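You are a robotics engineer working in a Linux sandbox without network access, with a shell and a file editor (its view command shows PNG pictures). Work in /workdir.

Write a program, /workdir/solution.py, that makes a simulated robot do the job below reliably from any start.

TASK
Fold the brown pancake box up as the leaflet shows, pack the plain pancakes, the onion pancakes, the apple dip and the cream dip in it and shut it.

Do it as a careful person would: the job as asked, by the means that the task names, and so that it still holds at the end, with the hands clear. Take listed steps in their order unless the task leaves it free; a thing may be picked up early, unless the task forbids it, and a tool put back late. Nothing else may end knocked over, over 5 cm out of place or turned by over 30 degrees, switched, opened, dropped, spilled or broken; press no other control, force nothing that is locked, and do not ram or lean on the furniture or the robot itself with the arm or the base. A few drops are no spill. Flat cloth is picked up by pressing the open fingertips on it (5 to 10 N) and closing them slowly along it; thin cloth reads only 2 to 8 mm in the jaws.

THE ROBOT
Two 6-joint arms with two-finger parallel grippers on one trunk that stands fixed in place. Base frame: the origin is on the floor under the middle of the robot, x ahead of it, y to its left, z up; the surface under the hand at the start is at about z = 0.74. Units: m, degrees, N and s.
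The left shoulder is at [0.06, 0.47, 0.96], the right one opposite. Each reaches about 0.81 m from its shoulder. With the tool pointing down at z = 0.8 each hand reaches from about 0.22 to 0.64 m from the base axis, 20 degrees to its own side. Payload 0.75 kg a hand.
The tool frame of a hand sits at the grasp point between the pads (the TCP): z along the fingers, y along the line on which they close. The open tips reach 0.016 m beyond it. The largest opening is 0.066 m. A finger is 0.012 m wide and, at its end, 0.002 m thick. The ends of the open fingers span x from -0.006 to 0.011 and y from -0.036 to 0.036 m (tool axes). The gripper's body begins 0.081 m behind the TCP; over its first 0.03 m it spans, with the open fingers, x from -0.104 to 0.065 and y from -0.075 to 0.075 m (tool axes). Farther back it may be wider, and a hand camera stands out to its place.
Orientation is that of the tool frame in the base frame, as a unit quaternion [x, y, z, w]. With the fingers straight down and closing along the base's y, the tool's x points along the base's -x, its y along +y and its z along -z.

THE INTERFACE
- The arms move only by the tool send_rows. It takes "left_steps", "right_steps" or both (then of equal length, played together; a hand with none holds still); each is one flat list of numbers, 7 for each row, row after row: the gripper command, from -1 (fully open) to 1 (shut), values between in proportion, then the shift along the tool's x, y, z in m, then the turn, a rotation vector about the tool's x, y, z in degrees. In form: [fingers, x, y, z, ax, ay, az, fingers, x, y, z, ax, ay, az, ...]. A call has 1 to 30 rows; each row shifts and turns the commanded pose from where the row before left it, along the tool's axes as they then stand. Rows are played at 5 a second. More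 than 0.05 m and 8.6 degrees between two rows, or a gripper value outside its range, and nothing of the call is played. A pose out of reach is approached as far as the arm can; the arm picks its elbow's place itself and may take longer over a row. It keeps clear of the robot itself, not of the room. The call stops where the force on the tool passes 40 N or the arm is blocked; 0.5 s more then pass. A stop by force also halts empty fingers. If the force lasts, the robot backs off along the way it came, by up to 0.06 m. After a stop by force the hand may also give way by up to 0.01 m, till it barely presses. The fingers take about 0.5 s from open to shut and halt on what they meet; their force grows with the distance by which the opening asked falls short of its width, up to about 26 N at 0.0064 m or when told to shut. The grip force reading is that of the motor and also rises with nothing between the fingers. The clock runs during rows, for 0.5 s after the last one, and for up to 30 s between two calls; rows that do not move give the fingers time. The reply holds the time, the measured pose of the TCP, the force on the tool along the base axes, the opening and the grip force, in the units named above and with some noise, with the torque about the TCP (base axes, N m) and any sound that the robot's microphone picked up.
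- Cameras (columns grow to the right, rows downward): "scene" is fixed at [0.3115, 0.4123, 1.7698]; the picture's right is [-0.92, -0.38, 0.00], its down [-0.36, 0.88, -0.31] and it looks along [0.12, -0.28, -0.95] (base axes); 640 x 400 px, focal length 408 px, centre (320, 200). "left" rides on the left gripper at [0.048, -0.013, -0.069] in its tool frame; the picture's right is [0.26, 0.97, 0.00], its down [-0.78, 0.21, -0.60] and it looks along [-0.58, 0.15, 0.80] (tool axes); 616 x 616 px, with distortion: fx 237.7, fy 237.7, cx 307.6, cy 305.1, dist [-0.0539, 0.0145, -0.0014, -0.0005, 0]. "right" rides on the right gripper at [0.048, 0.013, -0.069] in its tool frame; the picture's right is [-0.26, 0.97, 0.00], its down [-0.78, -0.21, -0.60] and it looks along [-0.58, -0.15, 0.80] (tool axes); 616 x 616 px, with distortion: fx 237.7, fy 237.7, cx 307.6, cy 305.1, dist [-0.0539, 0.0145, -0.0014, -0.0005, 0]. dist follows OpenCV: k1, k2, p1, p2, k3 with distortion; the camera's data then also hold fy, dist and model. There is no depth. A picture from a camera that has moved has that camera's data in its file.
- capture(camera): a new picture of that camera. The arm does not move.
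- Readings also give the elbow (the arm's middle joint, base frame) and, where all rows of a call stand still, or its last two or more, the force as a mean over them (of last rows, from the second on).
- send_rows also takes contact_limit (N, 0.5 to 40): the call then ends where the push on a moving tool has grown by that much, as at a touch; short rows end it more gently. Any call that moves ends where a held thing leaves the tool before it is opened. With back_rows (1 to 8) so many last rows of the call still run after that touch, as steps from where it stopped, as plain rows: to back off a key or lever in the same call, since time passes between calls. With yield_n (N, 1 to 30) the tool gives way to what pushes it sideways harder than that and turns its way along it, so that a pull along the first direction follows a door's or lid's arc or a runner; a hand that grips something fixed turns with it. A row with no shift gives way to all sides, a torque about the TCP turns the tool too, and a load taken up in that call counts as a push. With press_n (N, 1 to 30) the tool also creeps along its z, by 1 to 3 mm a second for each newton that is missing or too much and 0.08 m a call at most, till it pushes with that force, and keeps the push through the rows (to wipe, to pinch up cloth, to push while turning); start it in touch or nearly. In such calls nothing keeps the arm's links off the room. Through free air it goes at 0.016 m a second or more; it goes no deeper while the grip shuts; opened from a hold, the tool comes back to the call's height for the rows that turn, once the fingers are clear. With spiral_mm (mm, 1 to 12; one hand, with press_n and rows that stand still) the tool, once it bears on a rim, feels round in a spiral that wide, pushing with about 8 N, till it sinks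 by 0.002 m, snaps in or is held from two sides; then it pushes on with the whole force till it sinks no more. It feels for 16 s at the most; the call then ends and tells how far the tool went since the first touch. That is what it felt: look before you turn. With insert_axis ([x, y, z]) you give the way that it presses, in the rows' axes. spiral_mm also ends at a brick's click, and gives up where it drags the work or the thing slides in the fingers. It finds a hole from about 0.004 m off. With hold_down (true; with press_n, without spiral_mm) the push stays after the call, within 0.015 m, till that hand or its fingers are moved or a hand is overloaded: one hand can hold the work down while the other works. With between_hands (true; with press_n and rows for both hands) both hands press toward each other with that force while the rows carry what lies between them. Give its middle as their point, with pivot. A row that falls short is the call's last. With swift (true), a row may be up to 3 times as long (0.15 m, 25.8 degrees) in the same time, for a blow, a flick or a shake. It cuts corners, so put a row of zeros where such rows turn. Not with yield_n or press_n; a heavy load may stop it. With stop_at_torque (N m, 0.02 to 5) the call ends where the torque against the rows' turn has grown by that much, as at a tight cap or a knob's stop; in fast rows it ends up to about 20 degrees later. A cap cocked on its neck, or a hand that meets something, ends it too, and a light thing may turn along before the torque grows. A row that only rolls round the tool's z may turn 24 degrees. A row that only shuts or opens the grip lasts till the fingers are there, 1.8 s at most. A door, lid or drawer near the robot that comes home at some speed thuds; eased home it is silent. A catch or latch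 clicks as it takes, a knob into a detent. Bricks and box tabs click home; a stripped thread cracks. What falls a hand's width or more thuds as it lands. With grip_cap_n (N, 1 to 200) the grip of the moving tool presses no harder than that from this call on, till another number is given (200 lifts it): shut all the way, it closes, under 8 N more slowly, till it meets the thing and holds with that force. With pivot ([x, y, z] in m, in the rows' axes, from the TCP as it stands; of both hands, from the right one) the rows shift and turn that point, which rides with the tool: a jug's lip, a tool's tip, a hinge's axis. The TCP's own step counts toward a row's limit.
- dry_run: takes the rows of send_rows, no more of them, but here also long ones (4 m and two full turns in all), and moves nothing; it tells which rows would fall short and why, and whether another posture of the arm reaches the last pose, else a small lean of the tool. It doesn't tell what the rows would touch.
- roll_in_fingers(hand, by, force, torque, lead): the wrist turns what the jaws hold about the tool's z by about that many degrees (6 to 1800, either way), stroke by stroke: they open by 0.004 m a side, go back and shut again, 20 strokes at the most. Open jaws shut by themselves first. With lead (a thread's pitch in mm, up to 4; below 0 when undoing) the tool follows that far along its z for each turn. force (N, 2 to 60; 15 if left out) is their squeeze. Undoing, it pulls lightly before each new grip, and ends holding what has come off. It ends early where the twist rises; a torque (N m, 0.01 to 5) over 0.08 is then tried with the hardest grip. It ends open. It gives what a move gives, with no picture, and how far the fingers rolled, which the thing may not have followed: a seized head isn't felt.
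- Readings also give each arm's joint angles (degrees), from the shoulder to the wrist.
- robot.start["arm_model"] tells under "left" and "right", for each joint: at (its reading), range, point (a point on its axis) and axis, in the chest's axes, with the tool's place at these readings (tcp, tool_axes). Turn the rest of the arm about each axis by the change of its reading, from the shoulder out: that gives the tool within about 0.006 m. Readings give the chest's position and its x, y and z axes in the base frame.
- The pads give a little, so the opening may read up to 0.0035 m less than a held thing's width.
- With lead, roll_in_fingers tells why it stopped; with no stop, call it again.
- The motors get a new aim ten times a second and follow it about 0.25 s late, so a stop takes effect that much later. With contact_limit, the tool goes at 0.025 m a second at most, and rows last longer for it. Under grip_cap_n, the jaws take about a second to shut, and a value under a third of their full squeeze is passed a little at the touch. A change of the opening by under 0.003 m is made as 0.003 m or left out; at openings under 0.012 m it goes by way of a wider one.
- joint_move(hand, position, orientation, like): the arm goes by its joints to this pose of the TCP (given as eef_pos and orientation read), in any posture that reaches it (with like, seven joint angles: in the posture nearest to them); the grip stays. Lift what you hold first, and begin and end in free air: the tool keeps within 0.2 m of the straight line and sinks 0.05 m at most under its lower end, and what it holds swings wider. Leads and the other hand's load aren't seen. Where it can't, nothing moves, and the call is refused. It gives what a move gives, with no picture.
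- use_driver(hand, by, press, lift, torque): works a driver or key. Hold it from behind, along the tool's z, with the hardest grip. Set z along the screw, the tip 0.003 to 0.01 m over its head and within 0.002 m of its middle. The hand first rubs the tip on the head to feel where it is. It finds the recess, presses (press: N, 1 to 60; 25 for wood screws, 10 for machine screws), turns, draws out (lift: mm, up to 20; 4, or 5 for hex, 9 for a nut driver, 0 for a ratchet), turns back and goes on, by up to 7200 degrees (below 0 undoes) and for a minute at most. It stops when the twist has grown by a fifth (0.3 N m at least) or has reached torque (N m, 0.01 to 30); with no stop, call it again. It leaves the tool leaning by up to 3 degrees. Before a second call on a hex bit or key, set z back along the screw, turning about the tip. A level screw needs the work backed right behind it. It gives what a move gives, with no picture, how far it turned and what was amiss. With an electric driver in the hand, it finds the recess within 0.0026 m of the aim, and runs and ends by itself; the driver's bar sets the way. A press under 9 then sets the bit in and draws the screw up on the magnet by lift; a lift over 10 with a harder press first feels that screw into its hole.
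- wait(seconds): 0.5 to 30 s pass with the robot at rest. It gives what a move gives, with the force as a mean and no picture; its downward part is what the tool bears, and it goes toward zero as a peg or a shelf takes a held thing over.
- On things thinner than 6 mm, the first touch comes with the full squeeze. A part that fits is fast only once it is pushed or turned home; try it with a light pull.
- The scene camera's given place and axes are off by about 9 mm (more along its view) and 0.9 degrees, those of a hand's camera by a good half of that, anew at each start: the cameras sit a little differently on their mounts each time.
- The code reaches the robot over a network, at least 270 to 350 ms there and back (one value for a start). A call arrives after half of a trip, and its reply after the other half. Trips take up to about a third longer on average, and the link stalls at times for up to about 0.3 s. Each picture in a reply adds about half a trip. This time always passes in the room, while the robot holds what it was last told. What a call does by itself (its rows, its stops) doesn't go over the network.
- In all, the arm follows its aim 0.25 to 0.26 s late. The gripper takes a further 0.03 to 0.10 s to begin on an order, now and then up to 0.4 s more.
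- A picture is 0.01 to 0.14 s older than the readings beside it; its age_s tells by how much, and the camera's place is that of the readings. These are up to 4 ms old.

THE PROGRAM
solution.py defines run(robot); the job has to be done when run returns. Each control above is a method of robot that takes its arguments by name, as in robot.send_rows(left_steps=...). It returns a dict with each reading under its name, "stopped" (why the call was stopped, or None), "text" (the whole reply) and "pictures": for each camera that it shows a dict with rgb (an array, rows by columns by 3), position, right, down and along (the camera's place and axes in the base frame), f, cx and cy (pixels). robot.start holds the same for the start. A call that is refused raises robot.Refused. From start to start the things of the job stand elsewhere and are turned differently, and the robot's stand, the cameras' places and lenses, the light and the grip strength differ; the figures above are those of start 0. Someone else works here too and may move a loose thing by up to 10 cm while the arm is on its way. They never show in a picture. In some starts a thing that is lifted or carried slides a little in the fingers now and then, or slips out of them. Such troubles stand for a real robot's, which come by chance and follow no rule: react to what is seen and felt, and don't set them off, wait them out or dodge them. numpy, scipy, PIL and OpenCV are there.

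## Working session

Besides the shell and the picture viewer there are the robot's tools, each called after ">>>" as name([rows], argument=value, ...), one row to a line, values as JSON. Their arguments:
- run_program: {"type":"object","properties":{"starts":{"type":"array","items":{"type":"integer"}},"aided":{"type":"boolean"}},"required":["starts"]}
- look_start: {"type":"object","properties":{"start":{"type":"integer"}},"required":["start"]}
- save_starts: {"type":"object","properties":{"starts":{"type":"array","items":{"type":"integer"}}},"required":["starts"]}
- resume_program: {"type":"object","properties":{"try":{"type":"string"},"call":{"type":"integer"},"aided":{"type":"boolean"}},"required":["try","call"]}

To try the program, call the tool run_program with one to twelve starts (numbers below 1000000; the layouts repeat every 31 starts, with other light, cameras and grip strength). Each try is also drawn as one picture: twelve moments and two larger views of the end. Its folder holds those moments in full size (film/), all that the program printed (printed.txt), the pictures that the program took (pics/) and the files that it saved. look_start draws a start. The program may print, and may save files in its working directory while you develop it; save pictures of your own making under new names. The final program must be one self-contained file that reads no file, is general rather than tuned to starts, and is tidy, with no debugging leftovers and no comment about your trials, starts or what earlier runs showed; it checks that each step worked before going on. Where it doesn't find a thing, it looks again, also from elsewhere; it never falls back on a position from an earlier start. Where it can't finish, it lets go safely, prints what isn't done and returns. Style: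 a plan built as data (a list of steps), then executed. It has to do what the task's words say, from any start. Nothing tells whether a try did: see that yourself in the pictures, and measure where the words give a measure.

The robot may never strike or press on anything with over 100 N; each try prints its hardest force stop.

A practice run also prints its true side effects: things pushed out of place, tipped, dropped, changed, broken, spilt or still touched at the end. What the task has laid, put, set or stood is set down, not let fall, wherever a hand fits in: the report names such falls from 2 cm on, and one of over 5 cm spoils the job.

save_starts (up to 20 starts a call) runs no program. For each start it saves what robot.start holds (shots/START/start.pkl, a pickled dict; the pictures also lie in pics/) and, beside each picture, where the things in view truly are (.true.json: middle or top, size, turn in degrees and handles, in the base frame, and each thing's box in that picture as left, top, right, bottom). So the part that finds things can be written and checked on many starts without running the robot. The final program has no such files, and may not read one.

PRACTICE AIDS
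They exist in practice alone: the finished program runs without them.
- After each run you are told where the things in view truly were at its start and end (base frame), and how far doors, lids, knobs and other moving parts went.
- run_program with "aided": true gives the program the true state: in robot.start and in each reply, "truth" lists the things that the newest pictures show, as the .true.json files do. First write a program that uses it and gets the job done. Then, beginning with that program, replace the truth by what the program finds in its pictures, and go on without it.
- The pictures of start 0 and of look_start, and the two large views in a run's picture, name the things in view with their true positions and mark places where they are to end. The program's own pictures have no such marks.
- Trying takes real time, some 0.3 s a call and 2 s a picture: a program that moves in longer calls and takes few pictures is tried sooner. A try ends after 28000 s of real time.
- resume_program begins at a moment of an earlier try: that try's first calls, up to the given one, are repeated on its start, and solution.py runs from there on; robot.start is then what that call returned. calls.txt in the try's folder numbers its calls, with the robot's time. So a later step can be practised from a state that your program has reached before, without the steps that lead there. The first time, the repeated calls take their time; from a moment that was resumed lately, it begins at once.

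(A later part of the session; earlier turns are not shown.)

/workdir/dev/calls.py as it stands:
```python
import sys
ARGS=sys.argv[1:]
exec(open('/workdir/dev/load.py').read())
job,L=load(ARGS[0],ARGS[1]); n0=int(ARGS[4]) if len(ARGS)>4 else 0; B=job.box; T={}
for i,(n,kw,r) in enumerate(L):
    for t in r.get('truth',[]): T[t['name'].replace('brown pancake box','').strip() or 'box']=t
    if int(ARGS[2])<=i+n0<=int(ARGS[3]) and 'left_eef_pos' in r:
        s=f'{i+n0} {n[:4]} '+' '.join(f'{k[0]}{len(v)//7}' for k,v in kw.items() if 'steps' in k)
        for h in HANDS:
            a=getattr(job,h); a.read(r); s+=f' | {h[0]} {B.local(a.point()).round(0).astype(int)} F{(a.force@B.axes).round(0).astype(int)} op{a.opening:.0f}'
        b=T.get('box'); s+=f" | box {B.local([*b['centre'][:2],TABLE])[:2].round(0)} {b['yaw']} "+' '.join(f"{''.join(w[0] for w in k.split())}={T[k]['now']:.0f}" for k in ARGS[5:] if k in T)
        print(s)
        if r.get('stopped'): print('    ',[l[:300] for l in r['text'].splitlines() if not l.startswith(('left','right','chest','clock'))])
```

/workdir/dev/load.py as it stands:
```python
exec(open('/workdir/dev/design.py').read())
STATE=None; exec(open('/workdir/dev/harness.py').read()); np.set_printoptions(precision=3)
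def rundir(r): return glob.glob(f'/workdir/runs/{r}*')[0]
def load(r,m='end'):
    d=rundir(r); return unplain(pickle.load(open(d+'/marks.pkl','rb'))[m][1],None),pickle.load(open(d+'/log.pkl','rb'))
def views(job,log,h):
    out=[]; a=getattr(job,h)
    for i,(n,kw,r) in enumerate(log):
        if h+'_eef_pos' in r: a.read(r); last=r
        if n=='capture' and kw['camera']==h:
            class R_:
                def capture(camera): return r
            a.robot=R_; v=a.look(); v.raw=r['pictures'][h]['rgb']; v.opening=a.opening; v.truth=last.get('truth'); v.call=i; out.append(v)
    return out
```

```bash
cd /workdir; python3 dev/calls.py 060 6 120 146 0 'front wall' 'left front ear' | cut -c1-150
```

```text
120 send l15 | l [-277 -102  222] F[0 1 4] op66 | r [204 -12   5] F[-5  6  5] op60 | box [-2.  4.] -84.0 fw=86 lfe=-12
121 send r4 | l [-277 -102  221] F[0 1 4] op66 | r [199  -9  20] F[-2  3 -7] op60 | box [-2.  4.] -84.0 fw=86 lfe=-12
122 send r3 | l [-277 -103  220] F[1 0 4] op66 | r [199  -8  21] F[-5  7 -8] op66 | box [-2.  4.] -84.0 fw=86 lfe=-12
123 send r8 | l [-277 -103  220] F[1 0 3] op66 | r [247 -19  84] F[-11  13  -6] op66 | box [-2.  4.] -84.0 fw=86 lfe=-12
124 join  | l [-277 -103  220] F[1 0 3] op66 | r [252 -24  65] F[0 0 4] op66 | box [-2.  4.] -84.0 fw=86 lfe=-12
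125 join  | l [-277 -103  220] F[ 0 -1  4] op66 | r [254 -25  60] F[1 0 4] op66 | box [-2.  4.] -84.0 fw=86 lfe=-12
126 send r16 | l [-277 -103  220] F[1 0 3] op66 | r [ 536 -148  252] F[0 0 4] op66 | box [-2.  4.] -84.0 fw=86 lfe=-12
127 send l17 | l [-150  -11  140] F[ 1 -8  2] op66 | r [ 536 -148  251] F[-1  1  4] op66 | box [-2.  4.] -84.0 fw=86 lfe=-12
129 send l5 | l [-200  -21  120] F[ 5 -9  2] op66 | r [ 536 -148  251] F[0 0 4] op66 | box [-2.  4.] -84.0 fw=86 lfe=-12
131 send r16 | l [-200  -20  121] F[ 3 -5  2] op66 | r [234 -79  92] F[ 8 -7  3] op60 | box [-2.  4.] -84.0 fw=86 lfe=-12
132 send r5 | l [-200  -20  121] F[ 3 -4  2] op66 | r [195 -63  14] F[ 8 -8  5] op60 | box [-2.  4.] -84.0 fw=86 lfe=-12
133 send r9 | l [-200  -20  121] F[ 2 -4  0] op66 | r [195 -62   4] F[ 2 -2 19] op60 | box [-2.  4.] -84.0 fw=86 lfe=-12
134 send l28 | l [ 38 -98 106] F[-6 -5  2] op44 | r [195 -62   4] F[ 1 -2 19] op60 | box [-2.  4.] -84.0 fw=86 lfe=-12
135 send l6 | l [ 39 -98  50] F[-1 -1  2] op44 | r [195 -62   4] F[ 3 -1 19] op60 | box [-2.  4.] -84.0 fw=86 lfe=-12
136 send l25 | l [ 47 -31  43] F[-6 -8  4] op44 | r [195 -62   4] F[ 2 -2 19] op60 | box [-2.  4.] -84.0 fw=115 lfe=-12
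137 send l19 | l [ 42 -28  21] F[ -6 -13  22] op44 | r [195 -62   3] F[ 0  0 18] op60 | box [-2.  4.] -84.0 fw=144 lfe=-18
138 send l17 | l [ 42 -64  53] F[-3 -3 -5] op44 | r [196 -62   4] F[ 4 -2 18] op60 | box [-0. 12.] -86.0 fw=86 lfe=-12
139 send l12 | l [ 41 -82  51] F[ 8  9 -5] op44 | r [196 -62   4] F[ 3 -2 18] op60 | box [-0. 12.] -86.0 fw=85 lfe=-12
140 send l4 | l [ 38 -88 104] F[ 1  0 -7] op44 | r [196 -62   4] F[ 3 -3 20] op60 | box [-0. 12.] -86.0 fw=84 lfe=-12
141 send l5 | l [-110  -68  104] F[ 3  9 -4] op44 | r [196 -62   4] F[ 4 -2 20] op60 | box [-0. 12.] -86.0 fw=84 lfe=-12
142 send l29 | l [-157   -8  139] F[ 1 -6  0] op66 | r [196 -62   4] F[ 2 -2 18] op60 | box [-0. 12.] -86.0 fw=84 lfe=-12
144 send l5 | l [-209  -14  119] F[ 4 -9  1] op66 | r [196 -62   4] F[ 3 -1 19] op60 | box [-0. 12.] -86.0 fw=84 lfe=-12
146 send l26 | l [ 54 -69 106] F[-6 -6  2] op44 | r [196 -62   4] F[ 3 -1 19] op60 | box [-0. 12.] -86.0 fw=84 lfe=-12
```

```bash
cd /workdir; python3 - <<'E'
import pickle,numpy as np
L=pickle.load(open('/workdir/runs/060_start9/log.pkl','rb'))
for i in (118,124,125,154,155):
    n,kw,r=L[i]; h=kw['hand']; print(i,np.round(kw['position'],4),np.round(kw['like'],1),r[h+'_eef_pos'],r[h+'_joint angles'],[l[:200] for l in r['text'].splitlines() if not l.startswith(('left','right','chest','clock'))])
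E
sed -n '/def travel/,/def grip/p' src/b_arm.py; grep -n "def anchor" -A 12 src/b_arm.py
```

```text
118 [0.3988 0.2348 0.8666] [ 41.4  13.7   0.  113.4 -20.6  42.5 -32. ] [0.3972, 0.2365, 0.8616] [41.3, 14.3, 0.0, 113.5, -20.4, 42.5, -32.3] ['stops so far: 1, the hardest at 40 N']
124 [0.4348 0.0305 0.8265] [ 46.2  46.1   0.   72.3  40.2  36.  117.6] [0.4341, 0.0287, 0.8217] [46.2, 46.4, 0.0, 72.6, 40.2, 36.0, 117.5] ['stops so far: 1, the hardest at 40 N']
125 [0.4341 0.0287 0.8217] [ 46.1  46.4   0.   72.5  40.3  36.1 117.3] [0.4325, 0.0273, 0.8166] [46.2, 46.8, 0.0, 72.8, 40.4, 35.9, 117.0] ['stops so far: 1, the hardest at 40 N']
154 [0.4084 0.2357 0.8648] [ 39.8  14.6   0.  112.5 -19.2  41.2 -36.8] [0.4073, 0.2374, 0.8607] [39.8, 15.0, 0.0, 112.7, -19.5, 41.1, -36.4] ['stops so far: 2, the hardest at 40 N']
155 [0.4073 0.2374 0.8607] [ 39.8  15.    0.  112.8 -19.5  41.1 -36.3] [0.4058, 0.2375, 0.8581] [39.8, 15.3, 0.0, 112.9, -19.2, 41.0, -36.8] ['stops so far: 2, the hardest at 40 N']
    def travel(self, *poses, rest=0):
        """Go through poses in free air: the hand on straight lines, the wrist joint by joint."""
        if self.unsure or np.linalg.norm(self.miss) > 0.008:
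            with suppress(self.robot.Refused):
                self.anchor(self.goal, self.q_goal)
        track = [(self.goal, self.q_goal)]
        for key in poses:
            start, end = track[-1][1], self.reached(key, self.chain.posture(key.tcp, key.axes))
            first, last = (p + R @ PALM for p, R in map(self.chain.pose, (start, end)))
            way = [self.chain.placed(start + (end - start) * k, PALM, first + (last - first) * k) for k in np.linspace(0, 1, 17)]
            places, turns = zip(*map(self.chain.pose, way))
            rows = np.cumsum([0] + [max(np.linalg.norm(places[i + 1] - places[i]) / 0.04, np.abs(way[i + 1] - way[i]).max() / 14,
                                        np.linalg.norm(rotvec(turns[i + 1] @ turns[i].T)) / 7, 1e-3) for i in range(16)])
            for row in sweep(0, rows[-1], 1)[1:-1]:
                q = np.array([np.interp(row, rows, angles) for angles in np.transpose(way)])
                track.append((Pose(*self.chain.pose(q), key.gap, np.zeros(3)), q))
            track.append((key, end))
        self.play(track[1:] + track[-1:] * rest)

    def grip(self, gap, rows=3, cap=200):
272:    def anchor(self, pose, q=None):
273-        """Go to a pose by the robot's own joint move, after which its aim is known exactly."""
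274-        q = self.reached(pose, self.chain.posture(pose.tcp, pose.axes)) if q is None else q
275-        p, R = self.told.pose(q)
276-        self.read(self.robot.joint_move(hand=self.name, position=list(p), like=list(np.insert(q, 2, 0)),
277-                                        orientation=list(Rotation.from_matrix(R).as_quat())))
278-        self.settle(self.goal.gap, (p, R))
279-        self.unsure = False
280-
281-
```

```bash
cd /workdir && ls && ls src ex dev && wc -l src/*
```

```text
__pycache__
dev
ex
mk.py
pics
runs
shots
solution.py
src
start0
dev:
calls.py
cam.py
design.py
flags.sh
flat.py
geom.py
harness.py
jerr.py
load.py
mock.py
mont.py
old
rect.py
src_ctx10
stubs.py
t_blank.py
t_ear.py
t_fold.py
t_loc.py
t_search.py
t_tub.py
t_w.py

ex:
a.py
b.py
c.py
cal.py
d.py
e.py
f.py
full.py
g.py
h.py
i.py
j.py
k.py
l.py
lib.py
m.py
n.py
o.py
p.py
part.py
q.py
r.py
slide.py

src:
a_base.py
b_arm.py
c_box.py
d_see.py
d_tubs.py
e_job.py
f_fold.py
g_pack.py
h_lid.py
i_plan.py
   87 src/a_base.py
  281 src/b_arm.py
  115 src/c_box.py
  218 src/d_see.py
   48 src/d_tubs.py
  104 src/e_job.py
  342 src/f_fold.py
  107 src/g_pack.py
  139 src/h_lid.py
  113 src/i_plan.py
 1554 total
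```

```bash
cd /workdir && cat src/a_base.py src/b_arm.py
```

```text
import copy
import re
from collections import Counter
from contextlib import suppress
from functools import cached_property

import cv2
import numpy as np
from scipy.ndimage import map_coordinates
from scipy.optimize import least_squares
from scipy.spatial.transform import Rotation

MM = 0.001
TABLE = 0.740
UP = np.array([0.0, 0.0, 1.0])
HANDS = ("left", "right")


class Trouble(Exception):
    """A step could not be done."""


def require(condition, complaint):
    if not condition:
        raise Trouble(complaint)


# ---------------------------------------------------------------- geometry

def unit(v):
    v = np.asarray(v, float)
    return v / np.linalg.norm(v)


def cos(degrees):
    return np.cos(np.radians(degrees))


def sin(degrees):
    return np.sin(np.radians(degrees))


def turn(axis, degrees):
    x, y, z = unit(axis)
    k = np.array([[0, -z, y], [z, 0, -x], [-y, x, 0]])
    return np.eye(3) + sin(degrees) * k + (1 - cos(degrees)) * k @ k


def rotvec(R):
    return Rotation.from_matrix(R).as_rotvec(degrees=True)


def from_rotvec(v):
    return Rotation.from_rotvec(v, degrees=True).as_matrix()


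def orthonormal(M):
    u, _, v = np.linalg.svd(M)
    return u @ v


def frame(z, y):
    """Tool axes with the fingers along z, closing as nearly as possible along y."""
    z = unit(z)
    y = unit(np.asarray(y, float) - z * np.dot(y, z))
    return np.column_stack([np.cross(y, z), y, z])


def heading(azimuth, dip=0.0):
    return np.array([cos(azimuth) * cos(dip), sin(azimuth) * cos(dip), -sin(dip)])


def pointing(azimuth, dip, roll=0.0, lean=0.0):
    """Tool axes for fingers pointing this way. Unrolled, they close in the upright plane, the +y finger on top;
    lean swings them about the line on which they close."""
    return frame(heading(azimuth, dip), heading(azimuth, dip - 90)) @ turn([0, 1, 0], lean) @ turn(UP, roll)


def sweep(first, last, step):
    """Values from first to last, both included, no more than step apart."""
    return np.linspace(first, last, int(np.ceil(abs(last - first) / step)) + 1)


def ramp(x, xs, ys):
    return float(np.interp(x, xs, ys))


# ---------------------------------------------------------------- the arms

MOVING_JOINTS = [0, 1, 3, 4, 5, 6]
JOINT_GIVE = np.array([0.7, 0.21, 0.15, 1.0, 0.35, 0.8])  # degrees per N m
FULL_GAP = 66.0
TIP = np.array([2.5, 0.0, 16.0]) * MM
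PALM = np.array([0.0, 0.0, -50.0]) * MM


def fingertip(side, gap):
    """The end of the +y (1) or -y (-1) finger's pad, in tool axes."""
    return TIP + [0, side * gap / 2 * MM, 0]


class Pose:
    """A wanted state of a hand: its point 'at' (tool axes) lies at 'place'; gap in mm, push in N.
    Mirrored axes give the mirror image of a pose, in which the fingers change places."""

    def __init__(self, place, axes, gap, at=TIP, push=(0, 0, 0)):
        swap = np.array([1, np.sign(np.linalg.det(axes)), 1])
        self.place, self.axes, self.gap = np.array(place, float), axes * swap, gap
        self.at, self.push = at * swap, np.array(push, float)

    @property
    def tcp(self):
        return self.place - self.axes @ self.at

    def but(self, shift=0.0, **changes):
        values = {**vars(self), **changes}
        values["place"] = values["place"] + shift
        return Pose(**values)

    def swung(self, centre, R):
        return self.but(place=centre + R @ (self.place - centre), axes=R @ self.axes)

    def aloft(self, height=115):
        """The same pose, raised to at least so many mm over the table."""
        return self.but(shift=UP * max(TABLE + height * MM - self.place[2], 0))

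    def backed(self, mm):
        return self.but(shift=-self.axes[:, 2] * mm * MM, push=(0, 0, 0))

    def toward(self, other, step, degrees=6.0):
        """Poses on the straight way to another, this one left out."""
        start = self.tcp + self.axes @ other.at
        swing = rotvec(other.axes @ self.axes.T)
        n = max(1, int(np.ceil(max(np.linalg.norm(other.place - start) / (step * MM), np.linalg.norm(swing) / degrees,
                                   np.linalg.norm(other.push - self.push) / 5) - 1e-6)))
        return [Pose(start + (other.place - start) * k, from_rotvec(swing * k) @ self.axes,
                     self.gap + (other.gap - self.gap) * k, other.at, self.push + (other.push - self.push) * k)
                for k in np.arange(1, n + 1) / n]


class Chain:
    """Kinematics of one arm."""

    def __init__(self, model, chest):
        self.at = np.array(model["at"])[MOVING_JOINTS]
        self.points = np.array(model["point"])[MOVING_JOINTS] + chest
        self.axes = np.array([unit(a) for a in np.array(model["axis"])[MOVING_JOINTS]])
        self.limits = np.array(model["range"])[MOVING_JOINTS]
        self.tcp = np.array(model["tcp"]) + chest
        self.tool = orthonormal(np.array(model["tool_axes"]).T)

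    def corrected(self, offsets, shift):
        """The same arm with its joints truly so many degrees beyond their readings and its foot shifted."""
        other = copy.copy(self)
        other.at, other.points, other.tcp = self.at - offsets, self.points + shift, self.tcp + shift
        return other

    def links(self, q):
        """The TCP's place and axes, and each joint's place and axis."""
        R, t = np.eye(3), np.zeros(3)
        points, axes = np.zeros((6, 3)), np.zeros((6, 3))
        for i in range(6):
            points[i], axes[i] = R @ self.points[i] + t, R @ self.axes[i]
            R = R @ turn(self.axes[i], q[i] - self.at[i])
            t = points[i] - R @ self.points[i]
        return R @ self.tcp + t, R @ self.tool, points, axes

    def pose(self, q):
        return self.links(q)[:2]

    def solve(self, p, R, q):
        """Joint angles for a pose, starting from q, and by how much they miss it."""
        q = np.array(q, float)
        for _ in range(40):
            here, axes_now, points, axes = self.links(q)
            miss = np.r_[p - here, 0.2 * np.radians(rotvec(R @ axes_now.T))]
            if np.linalg.norm(miss) < 1e-5:
                break
            J = np.hstack([np.cross(axes, here - points), 0.2 * axes]).T
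            step = np.degrees(np.linalg.solve(J.T @ J + 1e-6 * np.eye(6), J.T @ miss))
            q = np.clip(q + step * min(1, 20 / np.abs(step).max()), *self.limits.T)
        return q, np.linalg.norm(miss)

    def placed(self, q, at, place):
        """These joint angles, with shoulder and elbow changed so that a point of the hand comes to a place."""
        q = np.array(q, float)
        for _ in range(30):
            p, R, points, axes = self.links(q)
            J = np.cross(axes[:3], p + R @ at - points[:3]).T
            step = np.degrees(np.linalg.solve(J.T @ J + 1e-5 * np.eye(3), J.T @ (place - p - R @ at)))
            if np.abs(step).max() < 0.02:
                break
            q[:3] = np.clip(q[:3] + step * min(1, 25 / np.abs(step).max()), *self.limits[:3].T)
        return q

    def posture(self, p, R):
        """Joint angles for a pose with the wrist bent down, and by how much they miss it."""
        wrist = self.tool.T @ (self.points[4] - self.tcp)
        q = self.placed([0, 10, 90, 0, 0, 0], wrist, p + R @ wrist)
        _, flat, _, axes = self.links(q)
        basis = orthonormal(np.column_stack([axes[3], axes[4], np.cross(axes[3], axes[4])]))
        a, b, c = Rotation.from_matrix(basis.T @ R @ flat.T @ basis).as_euler("XYX", degrees=True)
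        q[3:] = (np.array([a, b, c * np.sign(axes[5] @ axes[3])]) + 180) % 360 - 180
        return self.solve(p, R, np.clip(q, *self.limits.T))

    def give(self, q, force):
        """By how much the joints' aims have to lead for the fingertips to push with this force."""
        p, R, points, axes = self.links(q)
        return (np.cross(p + R @ TIP - points, force) * axes).sum(1) * JOINT_GIVE

    def play(self, q):
        """Where each joint's aim has to lie for it to stand at q: middle and half width of its friction band."""
        p, R, points, axes = self.links(q)
        load = np.zeros(6)
        masses = [(6, p + R @ [-0.01, 0, -0.11], 0.9), (4, points[3], 0.7), (2, (points[1] + 2 * points[2]) / 3, 0.8)]
        for n, place, kg in masses:
            load[:n] += (np.cross(place - points[:n], -9.81 * kg * UP) * axes[:n]).sum(1)
        sag = np.array([0, -0.166, 0.109, 0, 0.024, 0]) + np.array([0, -0.119, -0.152, -0.436, -0.182, 0]) * load
        band = np.array([0.147, 0.141, 0.28, 0.14, 0.19, 0.13]) + np.array([0, 0.075, 0, 0, 0, 0]) * np.abs(load)
        return sag, band


class Arm:
    """One arm: moves through wanted true poses, allowing for joint offsets, sag and friction."""

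    def __init__(self, robot, name):
        self.robot, self.name = robot, name
        self.partner, self.unsure, self.clicks = None, False, 0
        self.told = self.chain = Chain(robot.start["arm_model"][name], np.array(robot.start["chest position"]))
        self.read(robot.start)
        self.settle(FULL_GAP)
        (p, R), (place, axes) = self.read_pose, camera_pose(robot.start["pictures"][name])
        self.told_mount = self.mount = (R.T @ (place - p), R.T @ axes)

    def read(self, reply):
        n = self.name
        self.read_pose = (np.array(reply[n + "_eef_pos"]), Rotation.from_quat(reply[n + "_orientation"]).as_matrix())
        self.q = self.told.solve(*self.read_pose, np.array(reply[n + "_joint angles"])[MOVING_JOINTS])[0]
        self.force = np.array(reply[n + "_force"])
        self.opening = reply[n + "_opening"] / MM
        self.clicks += sum(line.count("click") for line in reply.get("text", "").splitlines() if line.startswith("heard"))

    def settle(self, gap, aim=None):
        """Take the arm's present place as its goal."""
        self.aim = aim or self.read_pose
        self.q_goal, self.drift, self.lead = self.q.copy(), np.zeros(6), np.zeros(6)
        self.goal = Pose(*self.pose, gap, at=np.zeros(3))

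    @property
    def pose(self):
        return self.chain.pose(self.q)

    def point(self, at=TIP):
        p, R = self.pose
        return p + R @ at

    @property
    def miss(self):
        """From the goal to where the hand has got to."""
        return self.point(self.goal.at) - self.goal.place

    def look(self):
        picture = self.robot.capture(camera=self.name)["pictures"][self.name]
        place, axes = camera_pose(picture)
        R = axes @ self.told_mount[1].T
        view = View(picture, self.told.solve(place - R @ self.told_mount[0], R, self.q)[0])
        return view.carried(self.chain, self.mount)

    def look_from(self, pose):
        self.travel(pose, rest=2)
        return self.look()

    def reached(self, pose, solution):
        if solution[1] > 0.002:
            raise Trouble(f"the {self.name} arm does not reach {np.round(pose.place, 3)}")
        return solution[0]

    def joints(self, pose, near):
        return self.reached(pose, self.chain.solve(pose.tcp, pose.axes, near))

    def row(self, pose, q):
        lead = self.told.give(q, pose.push)
        self.drift = np.clip(self.drift + (q + lead - self.q_goal - self.lead) / 0.12, -1, 1)
        sag, band = self.told.play(q)
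        p, R = self.told.pose(q + lead + sag + band * self.drift)
        old_p, old_R = self.aim
        self.aim, self.q_goal, self.lead, self.goal = (p, R), q, lead, pose
        return [np.clip(1 - 2 * pose.gap / FULL_GAP, -1, 1), *(old_R.T @ (p - old_p)), *rotvec(old_R.T @ R)]

    def play(self, track, laden=False, **options):
        """Play pairs of a pose and its joint angles, a row each. Unless the hand is laden, the move goes on
        where something leaves the fingers."""
        while track:
            rows, track = track[:30], track[30:]
            steps = [float(x) for pose, q in rows for x in self.row(pose, q)]
            try:
                reply = self.robot.send_rows(**{self.name + "_steps": steps}, **options)
            except self.robot.Refused as why:
                self.halted(self.opening)
                raise Trouble(f"the {self.name} arm's move was refused: {why}")
            self.read(reply)
            why, miss = reply["stopped"], np.linalg.norm(self.miss)
            if why:
                row = re.search(r"row (\d+)", why)
                (pose, q), *later = rows[min(int(row[1]) if row else 30, len(rows)) - 1:]
                self.halted(pose.gap)
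                self.partner.resume()
                require("left the tool" in why and not laden, f"the {self.name} arm was held up: {why}")
                track = [(part, self.joints(part, q)) for part in self.goal.toward(pose, 10)] + later + track
            elif "out of reach" in reply["text"]:
                self.halted(self.goal.gap)
                require(miss < 7 * MM, f"the {self.name} arm does not get to its place")
            self.partner.read(reply)

    def halted(self, gap):
        """A stop has put the aim where the hand then stood; it has sagged from there since."""
        self.settle(gap, self.told.pose(self.q + self.told.play(self.q)[0]))
        self.unsure = True

    def resume(self):
        """The other hand's stop has put this one's aim where it stands: press again if it did."""
        self.aim, self.drift = self.read_pose, np.zeros(6)
        if self.goal.push.any():
            self.play([(self.goal, self.q_goal)] * 2)

    def move(self, *poses, step=20.0, rest=0, **options):
        """Go through poses on straight lines, by step mm a row at most."""
        track = [(self.goal, self.q_goal)]
        for key in poses:
            for pose in track[-1][0].toward(key, step):
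                last, q = track[-1]
                parts = np.abs(self.joints(pose, q) - q).max() / 12
                for part in last.toward(pose, step, 6.0 / parts) if parts > 1 else [pose]:
                    track.append((part, self.joints(part, track[-1][1])))
        self.play(track[1:] + track[-1:] * rest, **options)

    def travel(self, *poses, rest=0):
        """Go through poses in free air: the hand on straight lines, the wrist joint by joint."""
        if self.unsure or np.linalg.norm(self.miss) > 0.008:
            with suppress(self.robot.Refused):
                self.anchor(self.goal, self.q_goal)
        track = [(self.goal, self.q_goal)]
        for key in poses:
            start, end = track[-1][1], self.reached(key, self.chain.posture(key.tcp, key.axes))
            first, last = (p + R @ PALM for p, R in map(self.chain.pose, (start, end)))
            way = [self.chain.placed(start + (end - start) * k, PALM, first + (last - first) * k) for k in np.linspace(0, 1, 17)]
            places, turns = zip(*map(self.chain.pose, way))
            rows = np.cumsum([0] + [max(np.linalg.norm(places[i + 1] - places[i]) / 0.04, np.abs(way[i + 1] - way[i]).max() / 14,
                                        np.linalg.norm(rotvec(turns[i + 1] @ turns[i].T)) / 7, 1e-3) for i in range(16)])
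            for row in sweep(0, rows[-1], 1)[1:-1]:
                q = np.array([np.interp(row, rows, angles) for angles in np.transpose(way)])
                track.append((Pose(*self.chain.pose(q), key.gap, np.zeros(3)), q))
            track.append((key, end))
        self.play(track[1:] + track[-1:] * rest)

    def grip(self, gap, rows=3, cap=200):
        self.play([(self.goal.but(gap=gap), self.q_goal)] * rows, grip_cap_n=cap)

    def anchor(self, pose, q=None):
        """Go to a pose by the robot's own joint move, after which its aim is known exactly."""
        q = self.reached(pose, self.chain.posture(pose.tcp, pose.axes)) if q is None else q
        p, R = self.told.pose(q)
        self.read(self.robot.joint_move(hand=self.name, position=list(p), like=list(np.insert(q, 2, 0)),
                                        orientation=list(Rotation.from_matrix(R).as_quat())))
        self.settle(self.goal.gap, (p, R))
        self.unsure = False
```

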